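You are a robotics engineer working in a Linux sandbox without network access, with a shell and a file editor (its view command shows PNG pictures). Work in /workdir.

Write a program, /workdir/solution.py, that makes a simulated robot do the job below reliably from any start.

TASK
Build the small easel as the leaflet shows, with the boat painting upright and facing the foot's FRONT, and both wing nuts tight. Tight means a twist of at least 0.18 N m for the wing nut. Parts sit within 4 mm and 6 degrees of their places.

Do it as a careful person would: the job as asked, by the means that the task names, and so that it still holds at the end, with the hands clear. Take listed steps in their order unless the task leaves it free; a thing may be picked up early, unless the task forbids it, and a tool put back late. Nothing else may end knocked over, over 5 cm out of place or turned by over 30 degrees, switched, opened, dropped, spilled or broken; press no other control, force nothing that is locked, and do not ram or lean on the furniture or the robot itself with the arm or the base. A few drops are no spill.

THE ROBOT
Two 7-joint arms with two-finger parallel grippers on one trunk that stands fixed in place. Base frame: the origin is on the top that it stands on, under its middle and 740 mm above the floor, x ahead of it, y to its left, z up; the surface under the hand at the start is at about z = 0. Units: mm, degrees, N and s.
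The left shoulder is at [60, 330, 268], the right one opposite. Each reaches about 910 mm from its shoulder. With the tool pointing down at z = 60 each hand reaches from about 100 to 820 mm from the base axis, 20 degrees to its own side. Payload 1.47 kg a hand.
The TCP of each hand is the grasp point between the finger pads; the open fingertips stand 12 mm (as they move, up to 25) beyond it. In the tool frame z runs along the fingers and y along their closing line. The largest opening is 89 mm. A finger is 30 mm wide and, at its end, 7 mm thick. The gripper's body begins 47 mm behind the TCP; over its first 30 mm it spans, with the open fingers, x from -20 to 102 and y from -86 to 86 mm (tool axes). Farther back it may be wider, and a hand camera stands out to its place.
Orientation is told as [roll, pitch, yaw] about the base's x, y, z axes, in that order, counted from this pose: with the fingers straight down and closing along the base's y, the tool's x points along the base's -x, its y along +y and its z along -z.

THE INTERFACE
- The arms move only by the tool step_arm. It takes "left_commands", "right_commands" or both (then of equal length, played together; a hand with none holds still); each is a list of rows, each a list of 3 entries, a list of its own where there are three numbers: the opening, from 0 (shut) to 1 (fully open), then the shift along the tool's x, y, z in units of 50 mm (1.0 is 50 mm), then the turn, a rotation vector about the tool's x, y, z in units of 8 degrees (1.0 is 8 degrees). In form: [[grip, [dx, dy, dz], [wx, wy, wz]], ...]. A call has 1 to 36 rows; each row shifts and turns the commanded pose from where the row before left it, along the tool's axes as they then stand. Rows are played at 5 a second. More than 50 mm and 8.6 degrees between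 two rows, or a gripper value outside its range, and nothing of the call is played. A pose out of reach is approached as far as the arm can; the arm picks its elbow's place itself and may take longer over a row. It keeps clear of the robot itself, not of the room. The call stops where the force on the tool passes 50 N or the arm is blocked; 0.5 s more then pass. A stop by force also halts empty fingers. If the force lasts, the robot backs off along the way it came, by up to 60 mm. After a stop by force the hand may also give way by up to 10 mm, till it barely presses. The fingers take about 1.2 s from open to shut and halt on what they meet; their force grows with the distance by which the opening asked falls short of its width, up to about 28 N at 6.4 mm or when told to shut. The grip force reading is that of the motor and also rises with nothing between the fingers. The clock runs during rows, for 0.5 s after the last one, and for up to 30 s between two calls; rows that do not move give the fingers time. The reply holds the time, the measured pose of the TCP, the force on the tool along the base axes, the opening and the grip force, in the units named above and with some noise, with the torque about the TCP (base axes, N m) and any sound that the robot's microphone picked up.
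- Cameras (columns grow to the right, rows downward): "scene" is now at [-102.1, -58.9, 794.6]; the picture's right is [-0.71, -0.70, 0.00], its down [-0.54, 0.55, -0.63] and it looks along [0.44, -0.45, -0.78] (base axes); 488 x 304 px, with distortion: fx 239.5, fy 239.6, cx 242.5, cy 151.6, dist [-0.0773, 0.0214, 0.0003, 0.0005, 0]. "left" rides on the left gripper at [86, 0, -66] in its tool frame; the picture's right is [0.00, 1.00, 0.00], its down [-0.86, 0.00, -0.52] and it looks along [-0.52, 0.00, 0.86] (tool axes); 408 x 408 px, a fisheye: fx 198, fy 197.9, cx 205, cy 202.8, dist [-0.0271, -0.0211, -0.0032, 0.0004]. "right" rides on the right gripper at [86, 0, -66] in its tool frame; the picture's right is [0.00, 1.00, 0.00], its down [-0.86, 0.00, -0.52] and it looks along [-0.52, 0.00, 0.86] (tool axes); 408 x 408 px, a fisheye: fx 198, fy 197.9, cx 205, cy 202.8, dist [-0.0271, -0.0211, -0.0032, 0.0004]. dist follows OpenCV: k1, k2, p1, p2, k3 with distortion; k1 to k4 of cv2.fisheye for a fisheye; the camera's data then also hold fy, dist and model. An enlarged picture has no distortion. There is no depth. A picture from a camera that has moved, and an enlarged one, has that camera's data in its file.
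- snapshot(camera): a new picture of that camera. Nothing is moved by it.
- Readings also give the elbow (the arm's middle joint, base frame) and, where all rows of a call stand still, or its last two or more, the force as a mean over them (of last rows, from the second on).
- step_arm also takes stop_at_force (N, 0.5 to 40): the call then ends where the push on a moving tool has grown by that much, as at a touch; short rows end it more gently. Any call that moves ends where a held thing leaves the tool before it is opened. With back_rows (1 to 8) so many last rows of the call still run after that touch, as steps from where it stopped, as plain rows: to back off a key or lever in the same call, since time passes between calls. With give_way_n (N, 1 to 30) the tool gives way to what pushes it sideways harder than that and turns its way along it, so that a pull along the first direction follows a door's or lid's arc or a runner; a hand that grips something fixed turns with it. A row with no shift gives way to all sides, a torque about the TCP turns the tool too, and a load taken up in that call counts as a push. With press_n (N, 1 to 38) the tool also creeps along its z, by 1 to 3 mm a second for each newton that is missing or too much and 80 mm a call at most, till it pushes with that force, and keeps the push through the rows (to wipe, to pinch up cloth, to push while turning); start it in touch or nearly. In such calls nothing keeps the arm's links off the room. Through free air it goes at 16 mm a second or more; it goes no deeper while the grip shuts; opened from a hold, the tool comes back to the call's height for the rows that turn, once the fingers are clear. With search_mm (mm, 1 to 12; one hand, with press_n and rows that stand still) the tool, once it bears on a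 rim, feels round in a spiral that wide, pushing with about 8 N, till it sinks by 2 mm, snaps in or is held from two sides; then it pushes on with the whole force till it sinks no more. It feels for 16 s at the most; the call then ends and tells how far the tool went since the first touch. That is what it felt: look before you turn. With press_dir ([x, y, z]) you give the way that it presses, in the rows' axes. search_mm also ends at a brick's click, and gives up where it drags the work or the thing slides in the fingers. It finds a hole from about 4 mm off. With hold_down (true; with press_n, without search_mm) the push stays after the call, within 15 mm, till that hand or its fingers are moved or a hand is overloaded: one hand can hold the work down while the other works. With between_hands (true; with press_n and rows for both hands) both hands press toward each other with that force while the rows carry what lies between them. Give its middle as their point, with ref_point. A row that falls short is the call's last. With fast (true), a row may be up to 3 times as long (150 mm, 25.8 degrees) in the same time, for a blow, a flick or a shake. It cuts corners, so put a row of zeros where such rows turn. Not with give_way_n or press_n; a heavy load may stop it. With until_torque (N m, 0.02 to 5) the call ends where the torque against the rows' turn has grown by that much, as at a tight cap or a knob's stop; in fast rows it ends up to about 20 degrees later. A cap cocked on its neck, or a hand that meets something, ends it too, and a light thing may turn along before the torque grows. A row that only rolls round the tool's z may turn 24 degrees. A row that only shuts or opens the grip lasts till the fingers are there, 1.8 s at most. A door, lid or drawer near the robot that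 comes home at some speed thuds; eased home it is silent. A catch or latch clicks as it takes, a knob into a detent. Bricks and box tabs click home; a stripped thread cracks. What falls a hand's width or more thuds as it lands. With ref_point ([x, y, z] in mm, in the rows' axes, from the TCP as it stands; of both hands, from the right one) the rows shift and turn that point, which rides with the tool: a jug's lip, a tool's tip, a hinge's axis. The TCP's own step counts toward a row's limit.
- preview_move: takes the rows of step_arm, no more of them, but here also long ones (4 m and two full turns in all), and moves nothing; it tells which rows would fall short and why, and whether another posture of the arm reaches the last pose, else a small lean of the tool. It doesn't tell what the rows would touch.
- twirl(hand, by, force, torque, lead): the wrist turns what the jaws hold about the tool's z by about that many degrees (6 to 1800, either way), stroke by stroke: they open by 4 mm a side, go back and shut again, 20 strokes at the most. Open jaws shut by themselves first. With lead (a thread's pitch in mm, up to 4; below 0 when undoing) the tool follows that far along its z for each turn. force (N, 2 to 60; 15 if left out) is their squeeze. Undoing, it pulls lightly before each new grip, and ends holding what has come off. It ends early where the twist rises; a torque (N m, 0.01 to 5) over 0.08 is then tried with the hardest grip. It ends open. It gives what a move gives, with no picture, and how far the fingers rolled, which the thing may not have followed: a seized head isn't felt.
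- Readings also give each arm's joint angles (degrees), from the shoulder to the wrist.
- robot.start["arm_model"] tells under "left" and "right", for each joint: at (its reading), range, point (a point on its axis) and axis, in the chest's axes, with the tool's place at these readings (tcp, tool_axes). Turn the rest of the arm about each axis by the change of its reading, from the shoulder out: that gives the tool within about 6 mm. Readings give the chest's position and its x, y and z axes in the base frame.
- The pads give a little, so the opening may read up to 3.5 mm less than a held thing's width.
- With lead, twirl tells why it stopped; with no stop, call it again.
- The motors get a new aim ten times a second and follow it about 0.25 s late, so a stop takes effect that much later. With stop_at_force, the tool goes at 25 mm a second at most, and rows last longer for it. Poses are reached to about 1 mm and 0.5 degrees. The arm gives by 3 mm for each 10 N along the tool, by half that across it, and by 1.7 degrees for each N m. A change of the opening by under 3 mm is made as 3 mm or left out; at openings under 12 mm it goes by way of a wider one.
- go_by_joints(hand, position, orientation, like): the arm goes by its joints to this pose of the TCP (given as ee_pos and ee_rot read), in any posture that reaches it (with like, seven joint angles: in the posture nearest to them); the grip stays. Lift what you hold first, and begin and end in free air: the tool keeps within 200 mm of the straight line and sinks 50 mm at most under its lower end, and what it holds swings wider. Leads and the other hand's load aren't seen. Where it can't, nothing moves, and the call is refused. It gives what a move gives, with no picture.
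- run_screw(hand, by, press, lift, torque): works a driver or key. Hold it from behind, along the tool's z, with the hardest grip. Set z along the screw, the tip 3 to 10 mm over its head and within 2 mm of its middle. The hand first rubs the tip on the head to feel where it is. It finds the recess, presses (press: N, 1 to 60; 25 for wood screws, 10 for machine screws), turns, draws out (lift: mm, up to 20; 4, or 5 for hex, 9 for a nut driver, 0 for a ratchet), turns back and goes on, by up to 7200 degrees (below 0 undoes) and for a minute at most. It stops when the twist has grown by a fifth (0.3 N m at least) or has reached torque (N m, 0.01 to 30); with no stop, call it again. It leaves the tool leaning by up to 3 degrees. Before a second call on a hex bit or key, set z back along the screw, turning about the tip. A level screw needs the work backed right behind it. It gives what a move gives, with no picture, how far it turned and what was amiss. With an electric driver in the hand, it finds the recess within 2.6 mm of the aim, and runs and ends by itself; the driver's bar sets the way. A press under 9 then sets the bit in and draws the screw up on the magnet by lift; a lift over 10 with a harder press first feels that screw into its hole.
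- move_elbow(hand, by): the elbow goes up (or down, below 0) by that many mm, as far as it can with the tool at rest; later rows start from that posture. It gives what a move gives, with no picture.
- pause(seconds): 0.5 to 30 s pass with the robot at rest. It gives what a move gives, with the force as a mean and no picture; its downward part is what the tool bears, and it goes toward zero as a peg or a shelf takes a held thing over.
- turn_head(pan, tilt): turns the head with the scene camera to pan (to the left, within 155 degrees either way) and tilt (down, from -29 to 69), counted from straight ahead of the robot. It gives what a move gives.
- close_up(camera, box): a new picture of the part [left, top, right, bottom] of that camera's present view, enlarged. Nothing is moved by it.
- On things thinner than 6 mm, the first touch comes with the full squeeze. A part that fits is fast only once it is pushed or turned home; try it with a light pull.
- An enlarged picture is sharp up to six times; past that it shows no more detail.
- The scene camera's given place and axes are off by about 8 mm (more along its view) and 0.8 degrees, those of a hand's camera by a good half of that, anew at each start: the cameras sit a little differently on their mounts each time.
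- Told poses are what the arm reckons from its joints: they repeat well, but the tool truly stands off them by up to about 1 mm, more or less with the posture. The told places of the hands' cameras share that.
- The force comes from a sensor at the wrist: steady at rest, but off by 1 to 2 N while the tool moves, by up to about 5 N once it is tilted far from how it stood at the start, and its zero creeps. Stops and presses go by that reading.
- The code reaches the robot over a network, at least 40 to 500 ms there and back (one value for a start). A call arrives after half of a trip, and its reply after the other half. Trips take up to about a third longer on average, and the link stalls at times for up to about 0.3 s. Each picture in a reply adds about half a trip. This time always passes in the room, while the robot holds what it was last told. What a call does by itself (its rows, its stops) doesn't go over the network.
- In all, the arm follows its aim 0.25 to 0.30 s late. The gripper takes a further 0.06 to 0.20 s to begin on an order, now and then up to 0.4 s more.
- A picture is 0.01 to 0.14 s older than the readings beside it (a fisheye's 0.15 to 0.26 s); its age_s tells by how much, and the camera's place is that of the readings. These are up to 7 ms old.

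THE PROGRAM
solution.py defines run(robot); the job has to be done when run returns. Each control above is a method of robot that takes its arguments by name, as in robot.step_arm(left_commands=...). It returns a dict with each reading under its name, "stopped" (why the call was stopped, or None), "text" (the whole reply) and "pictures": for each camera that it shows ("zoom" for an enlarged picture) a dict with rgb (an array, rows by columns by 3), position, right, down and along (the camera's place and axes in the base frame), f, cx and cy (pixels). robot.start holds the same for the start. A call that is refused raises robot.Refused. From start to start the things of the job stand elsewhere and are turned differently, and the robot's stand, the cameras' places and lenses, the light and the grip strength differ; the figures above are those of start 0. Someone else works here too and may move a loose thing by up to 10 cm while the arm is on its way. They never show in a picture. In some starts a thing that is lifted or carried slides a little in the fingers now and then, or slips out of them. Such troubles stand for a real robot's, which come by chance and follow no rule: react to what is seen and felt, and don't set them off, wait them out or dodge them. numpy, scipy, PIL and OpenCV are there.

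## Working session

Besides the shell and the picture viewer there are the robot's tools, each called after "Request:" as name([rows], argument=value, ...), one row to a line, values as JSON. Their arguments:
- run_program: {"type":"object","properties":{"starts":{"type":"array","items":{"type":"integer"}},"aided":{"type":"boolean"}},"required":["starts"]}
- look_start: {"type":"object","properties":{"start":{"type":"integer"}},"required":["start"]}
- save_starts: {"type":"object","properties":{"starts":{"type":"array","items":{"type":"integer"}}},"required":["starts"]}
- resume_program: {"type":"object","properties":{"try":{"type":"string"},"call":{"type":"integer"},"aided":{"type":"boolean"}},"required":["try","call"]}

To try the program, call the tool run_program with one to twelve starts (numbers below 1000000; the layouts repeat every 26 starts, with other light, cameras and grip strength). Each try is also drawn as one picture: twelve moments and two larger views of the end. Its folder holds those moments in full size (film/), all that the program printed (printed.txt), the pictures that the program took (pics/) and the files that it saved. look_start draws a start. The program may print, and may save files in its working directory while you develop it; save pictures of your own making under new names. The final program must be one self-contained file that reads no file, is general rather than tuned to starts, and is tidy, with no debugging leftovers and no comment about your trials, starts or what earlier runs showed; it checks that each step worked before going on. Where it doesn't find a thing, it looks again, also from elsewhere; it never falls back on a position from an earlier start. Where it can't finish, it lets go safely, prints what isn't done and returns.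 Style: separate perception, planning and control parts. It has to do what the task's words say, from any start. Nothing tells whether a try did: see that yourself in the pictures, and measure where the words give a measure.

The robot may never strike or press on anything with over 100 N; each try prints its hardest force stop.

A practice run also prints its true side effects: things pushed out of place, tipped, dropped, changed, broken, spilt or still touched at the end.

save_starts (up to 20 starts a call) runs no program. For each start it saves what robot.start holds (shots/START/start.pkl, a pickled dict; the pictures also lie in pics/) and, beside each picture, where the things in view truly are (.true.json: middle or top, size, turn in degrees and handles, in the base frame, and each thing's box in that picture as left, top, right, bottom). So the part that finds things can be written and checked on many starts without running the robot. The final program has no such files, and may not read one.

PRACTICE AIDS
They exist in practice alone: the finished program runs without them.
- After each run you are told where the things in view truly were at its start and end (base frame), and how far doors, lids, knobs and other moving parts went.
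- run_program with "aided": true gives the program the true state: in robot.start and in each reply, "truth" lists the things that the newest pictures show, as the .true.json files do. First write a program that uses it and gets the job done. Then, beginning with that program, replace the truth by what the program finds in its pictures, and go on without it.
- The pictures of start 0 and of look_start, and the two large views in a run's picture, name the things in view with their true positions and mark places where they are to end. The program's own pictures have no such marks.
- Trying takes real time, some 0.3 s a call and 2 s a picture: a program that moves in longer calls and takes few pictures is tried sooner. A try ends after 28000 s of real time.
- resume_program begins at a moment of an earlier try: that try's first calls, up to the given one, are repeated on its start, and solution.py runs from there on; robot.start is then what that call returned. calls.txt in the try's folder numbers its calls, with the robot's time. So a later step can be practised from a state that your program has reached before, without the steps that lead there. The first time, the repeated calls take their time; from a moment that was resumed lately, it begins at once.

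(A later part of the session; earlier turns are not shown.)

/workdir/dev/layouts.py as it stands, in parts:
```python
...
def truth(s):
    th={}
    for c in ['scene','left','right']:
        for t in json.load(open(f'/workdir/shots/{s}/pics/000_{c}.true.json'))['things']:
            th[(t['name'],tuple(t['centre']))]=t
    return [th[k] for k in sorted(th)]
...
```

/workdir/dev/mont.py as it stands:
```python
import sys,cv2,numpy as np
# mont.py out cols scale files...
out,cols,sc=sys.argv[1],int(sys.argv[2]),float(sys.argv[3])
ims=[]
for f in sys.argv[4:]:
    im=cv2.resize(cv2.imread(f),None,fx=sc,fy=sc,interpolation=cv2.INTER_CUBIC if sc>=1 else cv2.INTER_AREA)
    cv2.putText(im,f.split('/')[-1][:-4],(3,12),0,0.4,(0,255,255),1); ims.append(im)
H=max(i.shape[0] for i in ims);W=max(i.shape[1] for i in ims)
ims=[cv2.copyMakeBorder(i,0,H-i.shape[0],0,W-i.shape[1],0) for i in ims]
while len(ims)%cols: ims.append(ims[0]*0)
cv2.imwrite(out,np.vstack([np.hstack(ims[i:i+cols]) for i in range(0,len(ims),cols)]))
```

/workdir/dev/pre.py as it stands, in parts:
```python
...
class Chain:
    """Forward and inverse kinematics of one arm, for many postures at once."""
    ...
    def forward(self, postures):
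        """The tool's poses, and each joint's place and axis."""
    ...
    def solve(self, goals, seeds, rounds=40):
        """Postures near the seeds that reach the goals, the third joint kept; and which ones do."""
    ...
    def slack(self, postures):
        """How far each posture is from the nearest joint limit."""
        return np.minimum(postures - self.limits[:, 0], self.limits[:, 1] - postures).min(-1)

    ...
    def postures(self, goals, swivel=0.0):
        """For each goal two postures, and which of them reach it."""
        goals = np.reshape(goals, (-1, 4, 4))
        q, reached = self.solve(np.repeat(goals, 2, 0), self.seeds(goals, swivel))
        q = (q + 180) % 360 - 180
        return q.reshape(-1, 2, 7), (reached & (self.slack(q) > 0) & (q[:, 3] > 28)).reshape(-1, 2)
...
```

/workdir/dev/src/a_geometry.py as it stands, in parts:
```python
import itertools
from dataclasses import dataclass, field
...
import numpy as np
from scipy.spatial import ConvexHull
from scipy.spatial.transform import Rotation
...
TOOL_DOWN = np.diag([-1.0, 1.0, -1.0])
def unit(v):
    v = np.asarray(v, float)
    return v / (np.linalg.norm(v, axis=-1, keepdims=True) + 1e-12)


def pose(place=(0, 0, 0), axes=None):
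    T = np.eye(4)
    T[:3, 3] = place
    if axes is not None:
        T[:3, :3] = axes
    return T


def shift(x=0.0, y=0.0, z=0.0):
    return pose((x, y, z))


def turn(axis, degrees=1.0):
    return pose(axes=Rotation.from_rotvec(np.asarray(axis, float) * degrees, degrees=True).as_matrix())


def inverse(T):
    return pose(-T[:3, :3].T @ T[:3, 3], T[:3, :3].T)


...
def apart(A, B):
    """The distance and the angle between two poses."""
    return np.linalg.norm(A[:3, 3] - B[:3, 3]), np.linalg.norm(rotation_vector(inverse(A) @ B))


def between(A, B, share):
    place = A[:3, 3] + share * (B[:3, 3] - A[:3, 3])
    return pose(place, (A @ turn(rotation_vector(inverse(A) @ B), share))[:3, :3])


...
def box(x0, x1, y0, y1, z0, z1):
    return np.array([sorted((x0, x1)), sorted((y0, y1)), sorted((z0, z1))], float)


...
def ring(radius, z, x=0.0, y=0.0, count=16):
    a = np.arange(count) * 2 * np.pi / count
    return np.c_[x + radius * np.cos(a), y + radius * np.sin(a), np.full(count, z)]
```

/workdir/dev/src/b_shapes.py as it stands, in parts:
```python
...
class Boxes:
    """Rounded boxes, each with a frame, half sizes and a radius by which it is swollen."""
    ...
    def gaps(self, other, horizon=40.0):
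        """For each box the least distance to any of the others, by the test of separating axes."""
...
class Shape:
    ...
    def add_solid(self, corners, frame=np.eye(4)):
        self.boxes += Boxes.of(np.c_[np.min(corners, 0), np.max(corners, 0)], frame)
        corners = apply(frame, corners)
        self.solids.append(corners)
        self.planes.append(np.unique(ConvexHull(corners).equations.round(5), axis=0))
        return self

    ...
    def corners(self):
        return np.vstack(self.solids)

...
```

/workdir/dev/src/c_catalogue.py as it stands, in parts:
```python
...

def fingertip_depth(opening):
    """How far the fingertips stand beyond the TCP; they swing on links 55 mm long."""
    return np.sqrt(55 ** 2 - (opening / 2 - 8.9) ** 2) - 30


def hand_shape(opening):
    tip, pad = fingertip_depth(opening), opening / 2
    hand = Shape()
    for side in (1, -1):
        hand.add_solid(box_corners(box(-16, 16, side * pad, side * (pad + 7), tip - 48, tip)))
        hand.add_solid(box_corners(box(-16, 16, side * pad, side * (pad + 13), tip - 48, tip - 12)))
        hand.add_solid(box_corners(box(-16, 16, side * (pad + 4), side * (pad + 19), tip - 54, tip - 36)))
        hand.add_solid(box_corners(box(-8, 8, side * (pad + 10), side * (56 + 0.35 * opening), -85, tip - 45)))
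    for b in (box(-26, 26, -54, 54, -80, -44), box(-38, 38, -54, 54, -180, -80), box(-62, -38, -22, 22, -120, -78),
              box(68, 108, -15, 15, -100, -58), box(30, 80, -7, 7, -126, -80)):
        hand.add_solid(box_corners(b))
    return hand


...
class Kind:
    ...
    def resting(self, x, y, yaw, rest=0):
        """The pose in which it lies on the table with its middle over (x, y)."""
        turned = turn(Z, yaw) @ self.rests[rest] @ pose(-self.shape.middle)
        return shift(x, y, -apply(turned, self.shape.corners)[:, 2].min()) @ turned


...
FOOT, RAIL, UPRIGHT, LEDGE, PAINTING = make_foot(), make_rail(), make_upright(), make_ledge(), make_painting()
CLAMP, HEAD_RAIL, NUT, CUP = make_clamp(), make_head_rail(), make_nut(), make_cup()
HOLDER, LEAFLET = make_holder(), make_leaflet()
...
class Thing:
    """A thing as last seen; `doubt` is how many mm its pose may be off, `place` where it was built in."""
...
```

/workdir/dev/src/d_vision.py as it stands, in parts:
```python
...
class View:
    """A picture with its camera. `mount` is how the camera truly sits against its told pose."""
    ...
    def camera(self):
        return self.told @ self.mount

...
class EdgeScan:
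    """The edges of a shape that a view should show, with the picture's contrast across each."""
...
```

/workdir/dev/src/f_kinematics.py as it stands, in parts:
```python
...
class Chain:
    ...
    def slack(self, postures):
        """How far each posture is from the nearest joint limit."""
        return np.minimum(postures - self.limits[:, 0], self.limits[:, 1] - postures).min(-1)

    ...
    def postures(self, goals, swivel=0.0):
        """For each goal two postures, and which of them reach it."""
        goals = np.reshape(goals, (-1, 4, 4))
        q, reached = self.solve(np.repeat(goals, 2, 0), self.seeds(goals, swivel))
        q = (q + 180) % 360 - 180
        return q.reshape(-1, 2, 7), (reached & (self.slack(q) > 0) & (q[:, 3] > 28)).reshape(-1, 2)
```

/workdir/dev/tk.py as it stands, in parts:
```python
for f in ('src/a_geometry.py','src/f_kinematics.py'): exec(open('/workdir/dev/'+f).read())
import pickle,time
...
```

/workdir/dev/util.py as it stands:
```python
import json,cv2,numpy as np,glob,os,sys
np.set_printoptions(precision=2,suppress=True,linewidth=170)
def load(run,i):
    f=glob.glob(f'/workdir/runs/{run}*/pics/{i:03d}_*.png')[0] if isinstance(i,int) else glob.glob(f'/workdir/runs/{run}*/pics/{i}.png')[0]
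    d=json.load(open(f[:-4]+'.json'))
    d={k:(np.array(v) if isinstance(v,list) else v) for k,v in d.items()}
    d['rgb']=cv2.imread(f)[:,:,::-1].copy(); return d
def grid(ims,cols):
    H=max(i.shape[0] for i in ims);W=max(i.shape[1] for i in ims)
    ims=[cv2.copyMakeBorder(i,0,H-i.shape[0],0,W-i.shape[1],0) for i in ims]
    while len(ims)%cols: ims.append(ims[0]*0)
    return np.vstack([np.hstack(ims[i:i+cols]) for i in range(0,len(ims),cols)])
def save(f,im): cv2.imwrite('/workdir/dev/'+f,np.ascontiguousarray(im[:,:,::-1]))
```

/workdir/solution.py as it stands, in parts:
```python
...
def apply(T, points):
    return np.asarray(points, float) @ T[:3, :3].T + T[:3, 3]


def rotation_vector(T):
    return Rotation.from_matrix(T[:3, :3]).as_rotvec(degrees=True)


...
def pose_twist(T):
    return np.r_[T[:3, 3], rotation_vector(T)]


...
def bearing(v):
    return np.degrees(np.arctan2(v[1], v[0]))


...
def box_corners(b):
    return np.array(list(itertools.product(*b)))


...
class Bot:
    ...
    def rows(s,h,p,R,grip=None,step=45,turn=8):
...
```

```bash
cd /workdir/dev/src; cat > g_planning.py <<'E'


# ======================================================================================
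# Planning, part 2: free ways, grasps and places to look from
# ======================================================================================

CAMERA = pose((86, 0, -66), np.c_[Y, unit([-0.8565, 0, -0.5162]), unit([-0.5162, 0, 0.8565])])
WIDEST = 88.8
TABLE = Boxes.of([box(-2000, 2000, -2000, 2000, -100, 0)])
WRIST = Boxes.of([box(-10, 10, -10, 10, -270, -200)], radius=34)


def raised(T, height):
    return shift(z=height) @ T


def line(A, B, step=8.0):
    """Poses along the straight way between two poses."""
    distance, angle = apart(A, B)
    return np.array([between(A, B, share) for share in np.linspace(0, 1, int(max(distance / step, angle / 4)) + 2)])


def capsules(starts, ends, radius):
    along = unit(ends - starts)
    across = unit(np.cross(along, [0.3, 0.5, 0.81]))
    frames = np.tile(np.eye(4), (len(starts), 1, 1))
    frames[:, :3] = np.stack([across, np.cross(along, across), along, (starts + ends) / 2], -1)
    return Boxes(frames, np.outer(np.linalg.norm(ends - starts, axis=1) / 2, Z), np.full(len(starts), float(radius)))


@functools.lru_cache(maxsize=None)
def hand_boxes(opening):
    return hand_shape(opening).boxes + WRIST


@dataclass
class Transfer:
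    """How to carry a thing: the grasp, the jaws' opening round it, and the pose it is to be put in."""

    grasp: Grasp
    opening: float
    hover: np.ndarray
    target: np.ndarray
    entry: np.ndarray
    cost: float


class Planner:
    """Plans for one arm among the things on the table."""

    SLACK = 14
    ROOM = 16

    def __init__(self, chain, things):
        self.chain, self.things = chain, things
        x, y, _ = chain.shoulder
        self.trunk = Boxes.of([box(-25, 25, -25, 25, 0, 900), box(x - 25, x + 25, y - 25, y + 25, 0, 290),
                               box(x - 25, x + 25, -y - 25, -y + 25, 0, 700)], radius=42)

    def obstacles(self, without=()):
        return sum((thing.kind.shape.boxes.at(thing.pose, thing.doubt) for thing in self.things if thing not in without), TABLE)

    def tool_room(self, tools, bulk, obstacles):
        """The room that is left round `bulk`, boxes that ride with the tool, at each of the poses."""
        return bulk.at(tools).gaps(obstacles + self.trunk).reshape(-1, len(bulk.radii)).min(1)

    def arm_room(self, postures, obstacles):
        _, places, axes = self.chain.forward(postures)
        shoulder, elbow, wrist = places[:, 1], places[:, 3], places[:, 5]
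        links = (capsules(shoulder, elbow, 78) + capsules(elbow, wrist, 72)
                 + capsules(wrist - 45 * axes[:, 5], wrist + 45 * axes[:, 5], 55))
        return links.gaps(obstacles).reshape(3, -1).min(0)

    def strain(self, postures):
        """A cost that grows toward the joints' limits, the stretched arm and the folded wrist."""
        q = np.atleast_2d(postures)
        excess = [45 - self.chain.slack(q), 1.5 * (q[:, 3] - 140), 45 - q[:, 3], q[:, 5] - 105, -35 - q[:, 5],
                  0.5 * (np.abs(q[:, 4]) - 75), 0.6 * (22 - np.abs(q[:, 5]))]
        return (np.maximum(excess, 0) / 8).sum(0)

    def allowed(self, postures):
        q = np.atleast_2d(postures)
        return (self.chain.slack(q) > self.SLACK) & (q[:, 3] > 28) & (q[:, 3] < 158) & (q[:, 5] < 132)

    def posture_for(self, tools, obstacles, near=None):
        """The easiest posture at the first pose from which the arm can follow all of them, and its strain."""
        best = None, np.inf
        options, reached = self.chain.postures(tools[0])
        for seed in options[0][reached[0]] if near is None else [near]:
            q, ok = self.chain.solve(tools, np.tile(seed, (len(tools), 1)))
            steady = np.abs(np.diff(q, axis=0)).max(initial=0) < 25
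            if ok.all() and steady and self.allowed(q).all() and self.arm_room(q, obstacles).min() > 0:
                best = min(best, (q[0], self.strain(q).max()), key=lambda option: option[1])
        return best

    def escape(self, tool, bulk, obstacles, posture=None):
        """The end of a short straight way out into free room, or None."""
        here = self.tool_room(tool, bulk, obstacles)[0]
        if here >= self.ROOM:
            return tool
        inward = unit((self.chain.shoulder - tool[:3, 3]) * [1, 1, 0])
        sideways = [unit(Z + 1.5 * side) for side in ring(1, 0, count=8)]
        for direction in [Z, -tool[:3, 2], unit(Z + inward)] + sideways:
            tools = np.array([pose(direction * length) @ tool for length in range(0, 260, 5)])
            room = self.tool_room(tools, bulk, obstacles)
            free = np.argmax(room >= self.ROOM)
            if free and room[:free].min() > min(here - 0.5, 1.5):
                if posture is None or self.posture_for(tools[:free + 1], TABLE, posture)[0] is not None:
                    return tools[free]
        return None

    def _heights(self, posture):
        """Postures with the tool higher up and, where it has to be, nearer to the shoulder."""
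        tool = self.chain.forward(posture)[0][0]
        reach = (tool[:3, 3] - self.chain.shoulder) * [1, 1, 0]
        steps = itertools.product((50, 110, 180, 260, 340), (0, 0.15, 0.35, -0.4))
        tools = np.array([pose(Z * rise - share * reach) @ tool for rise, share in steps])
        q, ok = self.chain.solve(tools, np.tile(posture, (len(tools), 1)))
        return q[ok & self.allowed(q)]

    def route(self, start, goal, bulk, obstacles):
        """Postures by way of which the arm gets from one posture to another, or None."""
        middle = (start + goal) / 2
        nodes = np.vstack([start, goal, self._heights(start), self._heights(goal), self._heights(middle)])
        tools = self.chain.forward(nodes)[0]
        places = tools[:, :3, 3]
        lengths = (np.linalg.norm(nodes[:, None] - nodes, axis=2) + 0.3 * np.linalg.norm(places[:, None] - places, axis=2) + 15)
        ends_room = self.tool_room(tools[:2], bulk, obstacles)

        def wanted(points):
            away = np.linalg.norm(points[:, None] - places[:2], axis=2)
            return np.minimum(np.minimum(ends_room - 1, 6) + 0.15 * away, self.ROOM).min(1)

        def free(a, b):
            count = int(np.abs(nodes[a] - nodes[b]) @ [12, 12, 6, 8, 4, 5, 2.5] / 22) + 3
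            q = np.linspace(nodes[a], nodes[b], count)
            passed = self.chain.forward(q)[0]
            return ((self.tool_room(passed, bulk, obstacles) >= wanted(passed[:, :3, 3])).all()
                    and self.arm_room(q, obstacles).min() > min(0, self.arm_room(start, obstacles)[0] - 1))

        cramped = self.tool_room(tools, bulk, obstacles) < wanted(places)
        lengths[cramped] = lengths[:, cramped] = np.inf
        checked = set()
        for _ in range(400):
            total, before = dijkstra(lengths, indices=0, return_predecessors=True)
            if not np.isfinite(total[1]):
                break
            path = [1]
            while path[0]:
                path.insert(0, before[path[0]])
            for a, b in zip(path, path[1:]):
                if (a, b) not in checked and not free(a, b):
                    lengths[a, b] = lengths[b, a] = np.inf
                    break
                checked.add((a, b))
            else:
                return nodes[path[1:]]
        return None

    def picking(self, thing, grasp, obstacles):
        """The jaws' opening, the posture over the thing and a cost for this grasp; None if it won't do."""
        tool = thing.pose @ grasp.tool
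        if tool[2, 2] > -0.4 or abs(tool[2, 1]) > 0.35:
            return None
        if self.tool_room(tool, hand_boxes(grasp.width), obstacles)[0] < 0.9:
            return None
        way = line(raised(tool, 55), tool)
        others = Boxes(*(values[1:] for values in vars(obstacles).values()))
        for narrowness, spare in enumerate((22, 14, 9, 6)):
            opening = min(grasp.width + spare, WIDEST)
            room = self.tool_room(way, hand_boxes(opening), others).min()
            if room > min(spare / 4, 3):
                posture, strain = self.posture_for(way, obstacles)
                return None if posture is None else (opening, posture, strain + narrowness)
        return None

    def placing(self, thing, grasp, target, travel, obstacles):
        """The posture over the target and a cost for putting the thing there with this grasp; None if it won't do."""
        tool = target @ grasp.tool
        way = line(raised(tool, travel + 22), tool)
        opened = hand_boxes(min(grasp.width + 8, WIDEST))
        others = Boxes(*(values[1:] for values in vars(obstacles).values()))
        room = min(self.tool_room(way, hand_boxes(grasp.width), others).min(), self.tool_room(tool, opened, others)[0])
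        if room < 0.3 or self.tool_room(tool, hand_boxes(grasp.width), TABLE)[0] < 0.9:
            return None
        posture, strain = self.posture_for(way, obstacles)
        if posture is None or self.escape(tool, opened, obstacles + thing.kind.shape.boxes.at(target)) is None:
            return None
        return posture, strain + max(0, 4 - room) / 4

    def transfer(self, thing, targets, travel, grasps):
        """The best way to bring the thing to one of the target poses, or None."""
        obstacles = self.obstacles([thing])
        best = None
        for grasp in sorted(grasps, key=lambda grasp: grasp.cost):
            if best and grasp.cost >= best.cost:
                break
            pick = self.picking(thing, grasp, obstacles)
            for target in targets if pick and not (best and grasp.cost + pick[2] >= best.cost) else ():
                place = self.placing(thing, grasp, target, travel, obstacles)
                if place:
                    cost = grasp.cost + pick[2] + place[1] + np.abs(pick[1] - place[0]).max() / 300
                    if not best or cost < best.cost:
                        best = Transfer(grasp, pick[0], pick[1], target, place[0], cost)
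        return best

    def stations(self, target, distance, slants, bulk, bearings=range(0, 360, 30)):
        """Postures from which the hand's camera has the target in plain sight, the easiest first.

        A slant is the angle between the line of sight and the vertical; above 0 the tool leans further than the camera.
        """
        obstacles = self.obstacles()
        eyes = np.array([pose(target) @ turn(Z, way) @ pose(axes=TOOL_DOWN) @ turn(Y, 31 - slant)
                         @ pose(axes=CAMERA[:3, :3]) @ shift(z=-distance) for slant in slants for way in bearings])
        tools = eyes @ inverse(CAMERA)
        near = target + unit(eyes[:, :3, 3] - target) * 75
        good = (self.tool_room(tools, bulk, obstacles) > self.ROOM) & (capsules(eyes[:, :3, 3], near, 4).gaps(obstacles) > 0)
        if not good.any():
            return np.zeros((0, 7))
        q, reached = self.chain.postures(tools[good])
        q = q[reached]
        if len(q):
            q = q[self.allowed(q) & (self.arm_room(q, obstacles) > 5)]
        return q[np.argsort(self.strain(q), kind='stable')]
E
sed -i 's/^import itertools/import functools\nimport itertools/; s/^from scipy.spatial import ConvexHull/from scipy.sparse.csgraph import dijkstra\nfrom scipy.spatial import ConvexHull/' a_geometry.py
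cd ..; cat > lib.py <<'E'
import glob as _g
for _f in sorted(_g.glob('/workdir/dev/src/*.py')): exec(compile(open(_f).read(),_f,'exec'))
exec(open('/workdir/dev/aid.py').read())
from util import *
import pickle,time
from layouts import truth
def draw(view,items,k=2):
    im=cv2.resize(view.rgb,None,fx=k,fy=k,interpolation=cv2.INTER_CUBIC)
    for sh,T in items:
        sc=EdgeScan(view,sh,T,T,2)
        if sc.count:
            for p,o in zip(sc.pixels,sc.outline): cv2.circle(im,tuple(np.round((p*k+(k-1)/2)*8).astype(int)),7,(0,255,0) if o else (0,128,255),-1,cv2.LINE_AA,3)
    return im
def start(s): return pickle.load(open(f'/workdir/shots/{s}/start.pkl','rb'))
E
cat > aid.py <<'E'

NAMES={'canvas clamp':CLAMP,'canvas holder':HOLDER,'dipper cup':CUP,'easel foot':FOOT,'easel ledge':LEDGE,'easel upright':UPRIGHT,'head rail':HEAD_RAIL,'leaflet':LEAFLET,'notched back rail':RAIL,'small boat painting':PAINTING,'wing nut':NUT}
def things_of(tr):
    out=[]
    for t in tr:
        k=NAMES.get(t['name'])
        if k is None: continue
        x,y,z=t['centre']
        if k is LEAFLET: out.append(Thing(k,shift(x,y)@turn(Z,t['yaw']),10)); continue
        T=k.resting(x,y,t['yaw'],1 if (k is NUT and t['tilt']>45) else 0)
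        if k is PAINTING: T=raised(T,8)
        out.append(Thing(k,T,1.5))
    return out
E
cat > tplan.py <<'E'
from lib import *
import sys
for s in (map(int,sys.argv[1:]) if sys.argv[1:] else range(26)):
    t0=time.time()
    things=things_of(truth(s)); ch=Chain(start(s),'right'); pl=Planner(ch,things)
    foot=[t for t in things if t.kind is FOOT][0]; foot.doubt=0.5
    line_=f'{s:2d} '
    q=np.array([20,0,0,90,0,90,20.])
    for kind in LEAFLET_STEPS:
        best=None
        for th in things:
            if th.kind is kind and th.place is None:
                if kind is NUT and th.pose[2,2]<.5: th.pose=NUT.resting(*th.middle[:2],0)
                free=[P for P in kind.places if not any(t.place is P for t in things)]
                tr=pl.transfer(th,[foot.pose@P@S for P in free for S in kind.twins],kind.travel,kind.grasps)
                if tr and (best is None or tr.cost<best[1].cost): best=(th,tr)
        if best is None:
            line_+=f' {kind.name[:4]}:FAIL'; th=[t for t in things if t.kind is kind and t.place is None][0]
            th.place=free[0]; th.pose=foot.pose@th.place; th.doubt=.5; continue
        th,tr=best
        r1=pl.route(q,tr.hover,hand_boxes(tr.opening),pl.obstacles())
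        bulk=hand_boxes(tr.grasp.width)+kind.shape.boxes.at(inverse(tr.grasp.tool))
        r2=pl.route(tr.hover,tr.entry,bulk,pl.obstacles([th]))
        th.pose=tr.target; th.doubt=.5
        th.place=min(free,key=lambda P:apart(foot.pose@P,tr.target)[0])
        e=pl.escape(tr.target@tr.grasp.tool,hand_boxes(tr.grasp.width+8),pl.obstacles())
        q=ch.solve(e,tr.entry)[0][0]
        line_+=f' {kind.name[:4]}:{tr.grasp.cost:.0f}/{tr.cost:.1f}'+''.join('!' if r is None else '.' if len(r)==1 else "'" for r in(r1,r2))
    print(line_,round(time.time()-t0,1),flush=True)
E
python tplan.py
```

```text
 0  back:6/11.4'' upri:0/3.5'' upri:FAIL ledg:FAIL pain:3/9.1.' canv:1/1.5'' head:0/0.2'' wing:0/1.0'' wing:0/1.0'' dipp:1/1.4'. dipp:2/7.0.' 10.1
 1  back:0/0.1.. upri:0/2.4'' upri:1/4.2'' ledg:FAIL pain:1/6.4'' canv:2/5.2'' head:0/0.2'' wing:0/0.9'' wing:0/1.0'' dipp:1/1.3'. dipp:2/3.7.! 11.8
 2  back:3/3.2.' upri:0/1.0'' upri:0/2.2'' ledg:FAIL pain:4/16.5.' canv:1/1.2'' head:0/2.2'' wing:0/0.9'' wing:0/0.9'' dipp:1/1.4'! dipp:1/1.8'. 10.6
 3  back:0/0.8.' upri:0/0.3'' upri:0/0.4'' ledg:FAIL pain:1/7.2'! canv:1/1.2'' head:0/0.1'' wing:0/0.9'. wing:0/2.8'. dipp:1/2.7'! dipp:2/3.0!. 18.5
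 4  back:FAIL upri:0/0.7.. upri:0/1.5'' ledg:FAIL pain:1/6.8'' canv:FAIL head:0/0.1'' wing:0/0.9'' wing:0/1.0'' dipp:1/1.3'' dipp:2/3.1.! 12.7
 5  back:0/0.1.' upri:0/0.3.' upri:0/0.3'' ledg:FAIL pain:1/4.8'! canv:1/2.1'' head:0/0.1'' wing:0/0.9'' wing:0/3.8'. dipp:2/3.0'' dipp:FAIL 24.3
 6  back:1/1.3.' upri:1/2.3'' upri:4/10.3!! ledg:FAIL pain:1/6.2'' canv:1/1.2'' head:0/0.1'' wing:0/0.9'' wing:0/1.2'' dipp:1/1.3'. dipp:2/4.2.! 9.1
 7  back:0/0.2.' upri:0/1.5'' upri:1/2.1'' ledg:FAIL pain:1/6.2.' canv:1/1.6'' head:FAIL wing:0/0.9'' wing:0/0.9'' dipp:1/1.2'' dipp:1/1.3'! 9.5
 8  back:0/5.4.' upri:0/0.5'' upri:0/0.5'. ledg:FAIL pain:1/6.9'' canv:1/1.2'' head:0/1.4'' wing:0/1.0'' wing:0/2.1'. dipp:1/2.6'' dipp:FAIL 9.0
 9  back:0/2.1.' upri:0/0.5'. upri:0/0.9'' ledg:FAIL pain:2/8.3'' canv:1/1.2'' head:0/0.1'' wing:0/0.9'' wing:0/5.6'. dipp:1/1.3'. dipp:FAIL 8.5
10  back:0/0.1.' upri:0/1.3'' upri:0/5.0!! ledg:FAIL pain:4/16.7'' canv:FAIL head:0/0.1'' wing:0/0.9'. wing:0/1.0'' dipp:1/1.3'. dipp:1/1.7.! 11.4
11  back:2/8.1.. upri:0/1.8'' upri:1/3.2'' ledg:FAIL pain:1/3.4.! canv:2/2.3'' head:0/0.2'' wing:0/1.0'' wing:0/1.2'' dipp:2/4.6'' dipp:2/9.2'! 6.6
12  back:0/0.3.' upri:1/2.4'' upri:2/5.0'' ledg:FAIL pain:1/5.3.' canv:FAIL head:2/2.1'' wing:0/0.9'' wing:0/5.0'' dipp:1/1.3'' dipp:1/1.4.! 8.5
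13  back:5/5.2.' upri:0/0.3'' upri:0/0.5'. ledg:FAIL pain:4/10.5'' canv:1/1.2'' head:0/0.3'' wing:0/0.9'. wing:0/0.9'. dipp:1/1.7'! dipp:1/2.2!. 10.6
14  back:0/0.1.' upri:0/0.3.' upri:0/1.3'' ledg:FAIL pain:4/16.6.! canv:1/1.4'' head:0/0.1'' wing:0/0.9'. wing:0/0.9'. dipp:1/5.1'' dipp:FAIL 17.2
15  back:0/0.1.' upri:0/0.9.' upri:1/1.8'' ledg:FAIL pain:1/7.2.' canv:1/1.1'' head:0/2.3'' wing:0/0.9'' wing:0/1.0'' dipp:1/1.4'. dipp:1/2.1.' 8.1
16  back:0/0.2.. upri:0/1.5'. upri:1/4.4'' ledg:FAIL pain:1/5.3'' canv:3/4.3'' head:7/9.0'' wing:0/0.9'' wing:0/2.6'' dipp:1/1.3'. dipp:1/1.4.! 10.9
17  back:0/0.1.. upri:0/0.4'' upri:0/0.4'' ledg:FAIL pain:1/6.0.' canv:1/3.8'' head:FAIL wing:0/0.9'. wing:0/1.0'' dipp:1/1.3'. dipp:FAIL 10.9
18  back:0/0.1.' upri:0/0.5'. upri:1/1.5!' ledg:FAIL pain:1/5.8'' canv:1/1.2'' head:0/0.2'' wing:0/0.9'' wing:0/1.0'' dipp:1/1.6'' dipp:2/5.2'! 9.5
19  back:0/0.2.' upri:0/1.0'. upri:0/2.1'' ledg:FAIL pain:1/4.7'! canv:FAIL head:0/0.2'' wing:0/0.9'' wing:0/1.0'' dipp:1/1.3'. dipp:1/1.8.! 10.6
20  back:0/0.4.' upri:1/2.2'' upri:0/2.5.' ledg:FAIL pain:3/9.2'' canv:1/1.2'' head:0/0.2'' wing:0/0.9'' wing:0/1.0'' dipp:1/1.3'. dipp:1/1.4.! 12.8
21  back:2/11.9.. upri:1/1.9.' upri:1/3.1'' ledg:FAIL pain:1/4.4.' canv:FAIL head:0/0.2'' wing:0/0.9'' wing:0/1.0'' dipp:1/1.3'. dipp:1/1.4.! 11.5
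22  back:0/1.2.. upri:1/1.7'' upri:1/3.5'' ledg:FAIL pain:1/1.8.! canv:1/1.5'' head:6/10.2'' wing:0/0.9'' wing:0/1.0'' dipp:1/1.3'. dipp:1/1.4.! 11.4
23  back:0/0.5.. upri:0/2.1'. upri:FAIL ledg:FAIL pain:4/9.7'' canv:FAIL head:0/2.2'' wing:0/0.9'' wing:0/1.4'' dipp:1/1.3'. dipp:2/3.2.! 12.9
24  back:0/0.2.' upri:0/1.5'. upri:1/2.8'' ledg:FAIL pain:1/4.6.! canv:FAIL head:0/3.0'' wing:0/0.9'' wing:0/6.3'' dipp:1/1.3'. dipp:1/1.9.! 10.8
25  back:0/0.6.' upri:1/2.6'' upri:0/4.8'. ledg:FAIL pain:4/9.9'' canv:FAIL head:0/2.2'' wing:0/0.9'' wing:0/1.5'' dipp:1/1.3'. dipp:2/5.7.! 9.5
```

```bash
cd /workdir/dev; cat > tgap.py <<'E'
from lib import *
for s in range(26):
    th=things_of(truth(s)); out=[]
    for i,a in enumerate(th):
        for b in th[:i]:
            if {a.kind,b.kind}=={PAINTING,HOLDER}: continue
            fl=lambda t:Boxes.of([np.c_[t.kind.shape.corners.min(0),t.kind.shape.corners.max(0)]]).at(t.pose) if t.kind is not LEAFLET else t.kind.shape.boxes.at(t.pose)
            g=fl(a).gaps(fl(b)).min()
            if g<18: out.append(f'{a.kind.name[:8]}-{b.kind.name[:8]}:{g:.0f}')
    print(s,*out)
E
python tgap.py
```

```text
0
1
2
3
4 upright-ledge:15
5 foot-canvas c:16 head rai-canvas c:16
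6 back rai-canvas c:17
7
8
9 back rai-head rai:16
10
11
12 head rai-upright:16
13
14
15 head rai-holder:18
16
17
18
19 head rai-canvas c:16
20
21
22
23
24
25 holder-canvas c:17
```

```bash
cd /workdir/dev; cat >> lib.py <<'E'
def worst(pl,tools,bulk,without):
    b=bulk.at(tools); out=[]
    for t in pl.things:
        if t in without: continue
        g=b.gaps(t.kind.shape.boxes.at(t.pose,t.doubt)); out.append((round(g.min(),1),t.kind.name,int(g.argmin()%len(bulk.radii))))
    g=b.gaps(pl.trunk); out.append((round(g.min(),1),'trunk',int(g.argmin()%len(bulk.radii))))
    return [(float(a),b,c) for a,b,c in sorted(out)[:1]]
def why(pl,th,targets,travel,grasps,n=6):
    ob=pl.obstacles([th]); k=0
    for g in sorted(grasps,key=lambda g:g.cost):
        tool=th.pose@g.tool
        if tool[2,2]>-.4: continue
        p=pl.picking(th,g,ob)
        if not p: print('  pick',g.cost,worst(pl,line(raised(tool,55),tool),hand_boxes(g.width+6),[th]),pl.chain.postures(raised(tool,55))[0][0,0].round(),pl.chain.postures(raised(tool,55))[1][0])
        else:
            for T in targets[:4]:
                t=T@g.tool; way=line(raised(t,travel+22),t); Q,ok=pl.chain.postures(way[0])
                print('  place',g.cost,pl.placing(th,g,T,travel,ob) is not None,worst(pl,way,hand_boxes(g.width),[th]),Q[0,0].round(),ok[0],pl.arm_room(Q[0,:1],ob).round())
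        k+=1
        if k>=n: break
E
sed -i "s/th.place=free\[0\]; /\n            if sys.argv[1:]: print(kind.name); why(pl,th,[foot.pose@P@S for P in free for S in kind.twins],kind.travel,kind.grasps,4)\n            th.place=free[0]; /" tplan.py; sed -i 's/^            $//' tplan.py; python tplan.py 4 23 7 8 2>&1 | cut -c1-200
```

```text
back rail
  pick 0.0 [(23.2, 'painting', 9)] [  62.  -38.    0.  175.    0.   42. -161.] [ True False]
  pick 0.0 [(23.2, 'painting', 9)] [ 62. -38.   0. 175.   0.  42.  19.] [ True False]
  pick 1.0 [(23.2, 'painting', 9)] [  62.  -39.    0.  175.    0.   44. -161.] [ True False]
  pick 1.0 [(23.2, 'painting', 9)] [ 62. -39.   0. 175.   0.  44.  19.] [ True False]
ledge
  pick 0.0 [(40.0, 'back rail', 0)] [-10.  90.   0.  15.  -0.  99. -21.] [False False]
  pick 0.0 [(40.0, 'back rail', 0)] [-10.  90.   0.  15.  -0.  99. 159.] [False False]
canvas clamp
  pick 0.0 [(-13.8, 'ledge', 2)] [ 27.  18.   0. 121.  -0.  41. -10.] [ True False]
  pick 0.0 [(-13.8, 'ledge', 6)] [ 27.  18.   0. 121.  -0.  41. 170.] [ True False]
  pick 1.0 [(-15.4, 'ledge', 2)] [ 27.  18.   0. 120.  -0.  42. -10.] [ True False]
  pick 1.0 [(-15.4, 'ledge', 6)] [ 27.  18.   0. 120.  -0.  42. 170.] [ True False]
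 4  back:FAIL upri:0/0.7.. upri:0/1.5'' ledg:FAIL pain:1/6.8'' canv:FAIL head:0/0.1'' wing:0/0.9'' wing:0/1.0'' dipp:1/1.3'' dipp:2/3.1.! 13.1
upright
  pick 0 [(26.6, 'ledge', 3)] [-14.  42.   0.  87.  48.  40. -92.] [ True False]
  pick 1 [(28.1, 'ledge', 3)] [-15.  40.   0.  90.  49.  40. -94.] [ True False]
  pick 1 [(24.1, 'ledge', 3)] [ -16.   42.    0.   91.   66.   42. -108.] [ True False]
  pick 2 [(21.7, 'ledge', 3)] [-12.  44.   0.  84.  47.  40. -89.] [ True False]
ledge
  pick 0.0 [(40.0, 'back rail', 0)] [-12.  80.   0.  21.   0.  88. -70.] [False False]
  pick 0.0 [(40.0, 'back rail', 0)] [-12.  60.   0.  45.   0.  73. 110.] [False False]
canvas clamp
  pick 0.0 [(17.4, 'foot', 3)] [23. 32.  0. 98.  0. 50. 65.] [ True False]
  pick 0.0 [(17.4, 'foot', 7)] [  23.   33.    0.   98.    0.   50. -115.] [ True False]
  pick 1.0 [(17.7, 'foot', 2)] [23. 32.  0. 98.  0. 50. 65.] [ True False]
  pick 1.0 [(17.7, 'foot', 6)] [  23.   32.    0.   98.    0.   50. -115.] [ True False]
23  back:0/0.5.. upri:0/2.1'. upri:FAIL ledg:FAIL pain:4/9.7'' canv:FAIL head:0/2.2'' wing:0/0.9'' wing:0/1.4'' dipp:1/1.3'. dipp:2/3.2.! 13.4
ledge
  place 0.0 False [(0.0, 'upright', 10)] [10.  9.  0. 93. -0. 78. 54.] [ True False] [40.]
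  place 0.0 False [(0.0, 'upright', 10)] [  10.    9.    0.   93.   -0.   78. -126.] [ True False] [40.]
head rail
  pick 0.0 [(-30.3, 'ledge', 0)] [ 22.  10.   0. 131.  -0.  39. -25.] [ True False]
  pick 0.0 [(-30.3, 'ledge', 4)] [ 22.  10.   0. 131.  -0.  39. 155.] [ True False]
  pick 1.0 [(-28.9, 'canvas clamp', 9)] [ 22.  10.   0. 131.  -0.  40. -25.] [ True False]
  pick 1.0 [(-28.9, 'canvas clamp', 9)] [ 22.  10.   0. 131.  -0.  40. 155.] [ True False]
 7  back:0/0.2.' upri:0/1.5'' upri:1/2.1'' ledg:FAIL pain:1/6.2.' canv:1/1.6'' head:FAIL wing:0/0.9'' wing:0/0.9'' dipp:1/1.2'' dipp:1/1.3'! 10.2
ledge
  pick 0.0 [(40.0, 'back rail', 0)] [-18.  65.   0.  39.   0.  70. 124.] [False False]
  pick 0.0 [(40.0, 'back rail', 0)] [-18.  65.   0.  39.   0.  70. -56.] [False False]
dipper cup
  pick 0.0 [(-18.3, 'trunk', 13)] [  31. -138.    0. -157.   28.  102.  122.] [False  True]
  pick 0.0 [(-10.1, 'trunk', 9)] [ 81. -12.   0. 153.  -9.  68. -12.] [ True  True]
  pick 0.0 [(23.8, 'trunk', 9)] [  39.  -69.    0. -171.   35.   59.   83.] [False  True]
  pick 0.0 [(-53.5, 'trunk', 13)] [ 87. -15.   0. 156. -16.  66. -21.] [ True  True]
 8  back:0/5.4.' upri:0/0.5'' upri:0/0.5'. ledg:FAIL pain:1/6.9'' canv:1/1.2'' head:0/1.4'' wing:0/1.0'' wing:0/2.1'. dipp:1/2.6'' dipp:FAIL 10.1
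```

```bash
cd /workdir/dev/src; python - <<'E'
s=open('c_catalogue.py').read()
a=s.index('    for b in (box(-26, 26'); b=s.index('@dataclass\nclass Grasp')
s=s[:a]+'''    return hand.add_solid(box_corners(box(-26, 26, -54, 54, -80, -44)))


@functools.lru_cache(maxsize=None)
def hand_boxes(opening):
    """The room that the fingers, the gripper's body, its camera and the wrist take."""
    body = [box(-38, 38, -54, 54, -180, -80), box(-62, -38, -15, 15, -120, -78),
            box(68, 108, -15, 15, -100, -58), box(30, 80, -7, 7, -126, -80)]
    return hand_shape(opening).boxes + Boxes.of(body) + Boxes.of([box(-10, 10, -10, 10, -270, -200)], radius=34)


'''+s[b:]
s=s.replace('''def hand_shape(opening):''','''@functools.lru_cache(maxsize=None)
def hand_shape(opening):''')
s=s.replace('''def fingertip_depth''','''CAMERA = pose((86, 0, -66), np.c_[Y, unit([-0.8565, 0, -0.5162]), unit([-0.5162, 0, 0.8565])])
WIDEST = 88.8


def fingertip_depth''',1)
open('c_catalogue.py','w').write(s)
s=open('g_planning.py').read()
s=s.replace('''CAMERA = pose((86, 0, -66), np.c_[Y, unit([-0.8565, 0, -0.5162]), unit([-0.5162, 0, 0.8565])])
WIDEST = 88.8
''','').replace('''WRIST = Boxes.of([box(-10, 10, -10, 10, -270, -200)], radius=34)
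''','').replace('''@functools.lru_cache(maxsize=None)
def hand_boxes(opening):
    return hand_shape(opening).boxes + WRIST


''','')
s=s.replace('''[45 - self.chain.slack(q), 1.5 * (q[:, 3] - 140), 45 - q[:, 3],''','''[45 - self.chain.slack(q), 0.5 * (q[:, 3] - 150), 45 - q[:, 3],''')
s=s.replace('(q[:, 3] > 28) & (q[:, 3] < 158) &','(q[:, 3] > 30) & (q[:, 3] < 177) &')
open('g_planning.py','w').write(s)
s=open('f_kinematics.py').read()
s=s.replace('''        """How far each posture is from the nearest joint limit."""
        return np.minimum(postures - self.limits[:, 0], self.limits[:, 1] - postures).min(-1)''','''        """How far each posture is from the nearest joint limit, the elbow's aside."""
        return np.delete(np.minimum(postures - self.limits[:, 0], self.limits[:, 1] - postures), 3, -1).min(-1)''')
s=s.replace('''        q = (q + 180) % 360 - 180
        return q.reshape(-1, 2, 7), (reached & (self.slack(q) > 0) & (q[:, 3] > 28)).reshape(-1, 2)''','''        return ((q + 180) % 360 - 180).reshape(-1, 2, 7), reached.reshape(-1, 2)''')
open('f_kinematics.py','w').write(s)
E
cat > h_control.py <<'E'


# ======================================================================================
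# Control, part 1: one arm, its jaws and its camera
# ======================================================================================

class Setback(Exception):
    """A move or a step did not go as it should."""


class Arm:
    ROWS_A_CALL = 36

    def __init__(self, robot, hand):
        self.robot, self.hand = robot, hand
        self.readings = robot.start
        self.chain = Chain(robot.start, hand)
        self.lens = View(robot.start['pictures'][hand])
        self.mount = np.eye(4)
        self.grip = 1.0
        self.at_rest = True

    def _read(self, name):
        return np.array(self.readings[f'{self.hand}_{name}'], float)

    @property
    def tool(self):
        return pose(self._read('ee_pos'), Rotation.from_euler('xyz', self._read('ee_rot'), degrees=True).as_matrix() @ TOOL_DOWN)

    @property
    def posture(self):
        return self._read('joint angles')

    @property
    def opening(self):
        return float(self._read('gripper_width'))

    @property
    def force(self):
        return self._read('contact_force')

    @property
    def torque(self):
        return self._read('ft_torque')

    def _move(self, control, **arguments):
        """Returns why the move was stopped, or None."""
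        self.readings = control(**arguments)
        self.at_rest = False
        return self.readings['stopped']

    def rest(self):
        if not self.at_rest:
            self.readings = self.robot.pause(seconds=0.5)
            self.at_rest = True

    def row(self, motion=np.eye(4)):
        return [self.grip, (motion[:3, 3] / 50).tolist(), (rotation_vector(motion) / 8).tolist()]

    def play(self, rows, **options):
        for first in range(0, len(rows), self.ROWS_A_CALL):
            stopped = self._move(self.robot.step_arm, **{f'{self.hand}_commands': rows[first:first + self.ROWS_A_CALL]}, **options)
            if stopped:
                return stopped
        return None

    def follow(self, poses, **options):
        poses = [self.tool] + list(poses)
        return self.play([self.row(inverse(a) @ b) for a, b in zip(poses, poses[1:])], **options)

    def glide(self, goal, step=20.0, **options):
        """Move the tool in a straight line, `step` mm a row at most."""
        distance, angle = apart(self.tool, goal)
        count = int(max(distance / step, angle / 6)) + 1
        return self.follow([between(self.tool, goal, (k + 1) / count) for k in range(count)], **options)

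    def hold_at(self, goal, within=0.35, tries=4):
        """Bring the tool to rest at a nearby pose, as closely as the arm can."""
        for _ in range(tries):
            self.rest()
            distance, angle = apart(self.tool, goal)
            if distance < within and angle < within / 2:
                break
            if self.glide(goal):
                raise Setback('the hand met something')
        self.rest()

    def swing(self, posture):
        """Go by the joints, in pieces short enough for the way to be the planned one."""
        start = self.posture
        pieces = int(np.max(np.abs(posture - start) / [35, 30, 35, 35, 60, 50, 100])) + 1
        for first, last in itertools.pairwise(np.linspace(start, posture, pieces + 1)):
            tools = self.chain.forward(np.linspace(first, last, int(np.abs(last - first).max() / 2.5) + 2))[0]
            angles = Rotation.from_matrix(tools[-1, :3, :3] @ TOOL_DOWN).as_euler('xyz', degrees=True)
            try:
                stopped = self._move(self.robot.go_by_joints, hand=self.hand, position=tools[-1, :3, 3].tolist(),
                                     orientation=angles.tolist(), like=last.tolist())
            except self.robot.Refused:
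                print('REFUSED', first.round(), last.round())  # DEV
                stopped = self.follow(tools[1:])
            if stopped:
                raise Setback(f'the arm was stopped on its way: {stopped}')

    def jaws(self, opening):
        self.grip = float(np.clip(opening / WIDEST, 0, 1))
        self.play([self.row()])

    def _view(self, picture):
        return View(picture, self.mount, [(hand_shape(round(self.opening)), self.tool)])

    def snapshot(self):
        self.rest()
        return self._view(self.robot.snapshot(camera=self.hand)['pictures'][self.hand])

    def close_up(self, points, margin=8):
        """An enlarged picture of the part of the view where the points lie."""
        self.rest()
        pixels = self.lens.pixels(apply(inverse(self.tool @ CAMERA @ self.mount), points))
        pixels = np.clip(pixels, 30, self.lens.size - 30)
        half = np.clip(np.ptp(pixels, axis=0).max() / 2 + margin, 30, 140)
        middle = np.clip((pixels.min(0) + pixels.max(0)) / 2, half + 8, self.lens.size - half - 8)
        frame = np.r_[middle - half, middle + half].round().astype(int).tolist()
        return self._view(self.robot.close_up(camera=self.hand, box=frame)['pictures']['zoom'])
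E
cd ..; python - <<'E'
s=open('src/g_planning.py').read()
s=s.replace('''    def picking(self''','''    def way(self, start, goal, bulk, obstacles):
        """A whole way between two postures: a pose to leave by, postures to pass, and the last pose; or None."""
        ends = []
        for posture in (start, goal):
            tool = self.chain.forward(posture)[0][0]
            clear = self.escape(tool, bulk, obstacles, posture)
            clear = tool if clear is None else clear
            ends.append((tool, clear, self.chain.solve(clear, posture)[0][0]))
        postures = self.route(ends[0][2], ends[1][2], bulk, obstacles)
        return None if postures is None else (ends[0][1], postures, ends[1][0])

    def picking(self''')
open('src/g_planning.py','w').write(s)
E
cat > build.py <<'E'
import sys,glob,re
# build.py [extra files...]: dev build;  build.py final: without DEV lines
final=sys.argv[1:]==['final']
s=''.join(open(f).read() for f in sorted(glob.glob('/workdir/dev/src/*.py')))
if final: s=''.join(l for l in s.splitlines(True) if not l.rstrip().endswith('# DEV'))
else:
    s+=open('/workdir/dev/aid.py').read()
    for f in sys.argv[1:]: s+='\n'+open('/workdir/dev/'+f).read()
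open('/workdir/solution.py','w').write(s); compile(s,'s','exec'); print(len(s.splitlines()),'lines')
E
cat > x1.py <<'E'
np.set_printoptions(precision=2,suppress=True,linewidth=170)
def run(robot):
    import pickle
    L,R=Arm(robot,'left'),Arm(robot,'right')
    tr=[{'name': 'canvas clamp', 'centre': [446.0, -22.0, 11.0], 'yaw': -137.0, 'tilt': 0},{'name': 'canvas holder', 'centre': [264.0, -117.0, 15.0], 'yaw': 99.0, 'tilt': 0},{'name': 'dipper cup', 'centre': [122.0, -108.0, 16.0], 'yaw': -108.0, 'tilt': 0},{'name': 'dipper cup', 'centre': [146.0, 152.0, 16.0], 'yaw': 93.0, 'tilt': 0},{'name': 'easel foot', 'centre': [516.0, -183.0, 22.0], 'yaw': -104.0, 'tilt': 0},{'name': 'easel ledge', 'centre': [749.0, -395.0, 11.0], 'yaw': -150.0, 'tilt': 0},{'name': 'easel upright', 'centre': [612.0, -310.0, 7.0], 'yaw': 134.0, 'tilt': 90},{'name': 'easel upright', 'centre': [671.0, -333.0, 7.0], 'yaw': 138.0, 'tilt': 90},{'name': 'head rail', 'centre': [340.0, 43.0, 6.0], 'yaw': -122.0, 'tilt': 0},{'name': 'leaflet', 'centre': [395.0, -489.0, 133.0], 'yaw': 136.0, 'tilt': 0},{'name': 'notched back rail', 'centre': [436.0, 148.0, 13.0], 'yaw': -39.0, 'tilt': 0},{'name': 'small boat painting', 'centre': [264.0, -117.0, 68.0], 'yaw': 99.0, 'tilt': 0},{'name': 'wing nut', 'centre': [259.0, 84.0, 9.0], 'yaw': -137.0, 'tilt': 90},{'name': 'wing nut', 'centre': [263.0, 156.0, 11.0], 'yaw': -145.0, 'tilt': 0}]
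    things=things_of(tr); pl=Planner(R.chain,things)
    G=pose((430,330,330),TOOL_DOWN)@turn(Z,90)
    L.glide(raised(L.tool,50)); L.swing(L.chain.postures(G)[0][0,0]); print(L.posture,pose_twist(L.tool))
    R.glide(raised(R.tool,50))
    def go(q):
        w=pl.way(R.posture,q,hand_boxes(WIDEST),pl.obstacles())
        if apart(R.tool,w[0])[0]>2: R.glide(w[0])
        for p in w[1]: R.swing(p)
        if apart(R.tool,w[2])[0]>2: R.glide(w[2])
        print(len(w[1]),R.posture-q,R.readings['time'])
    # the back of the left hand
    for yaw in (90,-90):
        G=pose((430,330,330),TOOL_DOWN)@turn(Z,yaw); L.swing(L.chain.postures(G)[0][0,0])
        q=pl.stations(np.array([430,330,430.]),330,[75],hand_boxes(WIDEST),[-90,90]); print(q)
        tools=R.chain.forward(q)[0]; q=q[tools[:,1,3]<300]
        go(q[0]); R.close_up(apply(G,[[0,-60,-140],[0,60,-40]]))
    L.swing(L.chain.postures(pose((280,480,380),TOOL_DOWN)@turn(Z,180))[0][0,0])
    one=lambda k:[t for t in things if t.kind is k][0]
    for k,pt,dist,sl,bs in [(LEDGE,(110,0,10),190,55,(0,180)),(LEDGE,(100,0,10),190,50,(90,270)),(CLAMP,(0,0,5),260,66,(0,90,180,270)),(HOLDER,(0,0,40),260,45,(0,90,180,270)),(HOLDER,(0,0,40),260,20,(45,135)),(RAIL,(0,0,10),220,55,(90,270)),(FOOT,(0,0,10),270,58,(0,90,180,270))]:
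        t=one(k); P=apply(t.pose,pt); yaw=bearing(t.pose[:3,0])
        for b in bs:
            q=pl.stations(P,dist,[sl,sl-8],hand_boxes(WIDEST),[yaw+b,yaw+b+12,yaw+b-12])
            print(k.name,b,len(q))
            if len(q):
                go(q[0])
                if k is LEDGE: R.close_up(P+box_corners(box(-30,30,-30,30,-10,10)))
                else:
                    R.close_up(apply(t.pose,k.shape.corners))
                    if k is HOLDER: R.close_up(apply(one(PAINTING).pose,PAINTING.shape.corners))
E
python build.py x1.py
```

```text
1138 lines
```

Request:
run_program(starts=[1])

```text
start 1: the program ran to its end; ended at 122 s after 85 calls; force stops 0; side effects: none; picture: runs/012_start1/film.png
truly, at the start (base frame, mm): easel foot middle [516.0, -183.0, 22.0], turned -104.0 degrees; notched back rail middle [436.0, 148.0, 13.0], turned -39.0 degrees; easel upright middle [612.0, -310.0, 7.0], turned 134.0 degrees; dipper cup middle [122.0, -108.0, 16.0], turned -108.0 degrees; easel upright middle [671.0, -333.0, 7.0], turned 138.0 degrees; dipper cup middle [146.0, 152.0, 16.0], turned 93.0 degrees; easel ledge middle [749.0, -395.0, 11.0], turned -150.0 degrees; small boat painting middle [264.0, -117.0, 68.0], turned 99.0 degrees; canvas clamp middle [446.0, -22.0, 11.0], turned -137.0 degrees; head rail middle [340.0, 43.0, 6.0], turned -122.0 degrees; wing nut middle [263.0, 156.0, 11.0], turned -145.0 degrees; wing nut middle [259.0, 84.0, 9.0], turned -137.0 degrees; leaflet middle [395.0, -489.0, 133.0], turned 136.0 degrees; canvas holder middle [264.0, -117.0, 15.0], turned 99.0 degrees
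truly, at the end (base frame, mm): easel foot middle [516.0, -183.0, 22.0], turned -104.0 degrees; notched back rail middle [436.0, 148.0, 13.0], turned -39.0 degrees; easel upright middle [612.0, -310.0, 7.0], turned 134.0 degrees; dipper cup middle [122.0, -108.0, 16.0], turned -108.0 degrees; easel upright middle [671.0, -333.0, 7.0], turned 138.0 degrees; dipper cup middle [146.0, 152.0, 16.0], turned 93.0 degrees; easel ledge middle [749.0, -395.0, 11.0], turned -150.0 degrees; small boat painting middle [264.0, -117.0, 68.0], turned 99.0 degrees; canvas clamp middle [446.0, -22.0, 11.0], turned -137.0 degrees; head rail middle [340.0, 43.0, 6.0], turned -122.0 degrees; wing nut middle [263.0, 156.0, 11.0], turned -145.0 degrees; wing nut middle [259.0, 84.0, 9.0], turned -137.0 degrees; leaflet middle [395.0, -489.0, 133.0], turned 136.0 degrees; canvas holder middle [264.0, -117.0, 15.0], turned 99.0 degrees
[ -1.4 -21.    1.2 121.1   0.4  80.   89.9] [ 430.1   329.6   329.9  -127.01 -127.45    0.11]
[[ 38.75   1.95   0.    81.5   35.34  69.52 124.19]]
1 [ 8.45  0.15 -8.9  -0.3   0.46  0.58 -0.39] 18.6
[[ 38.75   1.95   0.    81.5   35.34  69.52 124.19]]
1 [ 8.45  0.15 -8.9  -0.3   0.46  0.48 -0.39] 26.3
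ledge 0 0
ledge 180 1
1 [ 0.15 -0.05 -0.1   0.05  0.12 -0.13 -0.33] 34.6
ledge 90 6
1 [-0.57  0.03  0.7   0.11 -0.85  0.08  0.57] 44.0
ledge 270 0
canvas clamp 0 0
canvas clamp 90 10
1 [-1.58 -0.08  1.8   0.25 -0.72  0.21  0.34] 51.0
canvas clamp 180 2
2 [-2.18  0.14  2.1  -0.26  1.35  0.64 -1.18] 59.1
canvas clamp 270 5
1 [-0.41  0.05  0.5  -0.11 -0.03  0.01  0.11] 64.7
holder 0 0
holder 90 6
1 [-7.81 -0.35  7.7   0.36  0.86 -0.31 -1.07] 69.6
holder 180 0
holder 270 5
1 [ 0.47  0.1  -0.7   0.02 -0.37 -0.05  0.12] 75.6
holder 45 3
1 [ 1.15 -0.19 -1.1   0.09 -0.68  0.04  0.61] 84.2
holder 135 3
1 [-0.43  0.09  0.3   0.03  0.35 -0.04 -0.21] 90.3
back rail 90 4
1 [-2.25  0.1   2.1  -0.35 -1.12  0.55  0.74] 96.2
back rail 270 0
foot 0 6
1 [-0.27  0.01  0.4  -0.03 -0.15  0.09  0.4 ] 102.2
foot 90 7
1 [-1.61  0.09  1.8   0.04 -0.2  -0.11  0.35] 108.4
foot 180 12
1 [ 16.04   0.14 -16.    -0.18  -0.3   -0.09   0.72] 114.5
foot 270 4
1 [ 1.31 -0.07 -2.2   0.01  1.28  0.18 -0.86] 120.8
```

```bash
cd /workdir; python dev/mont.py dev/m.png 5 1 runs/012_start1/pics/*zoom.png
```

```text
(no output)
```

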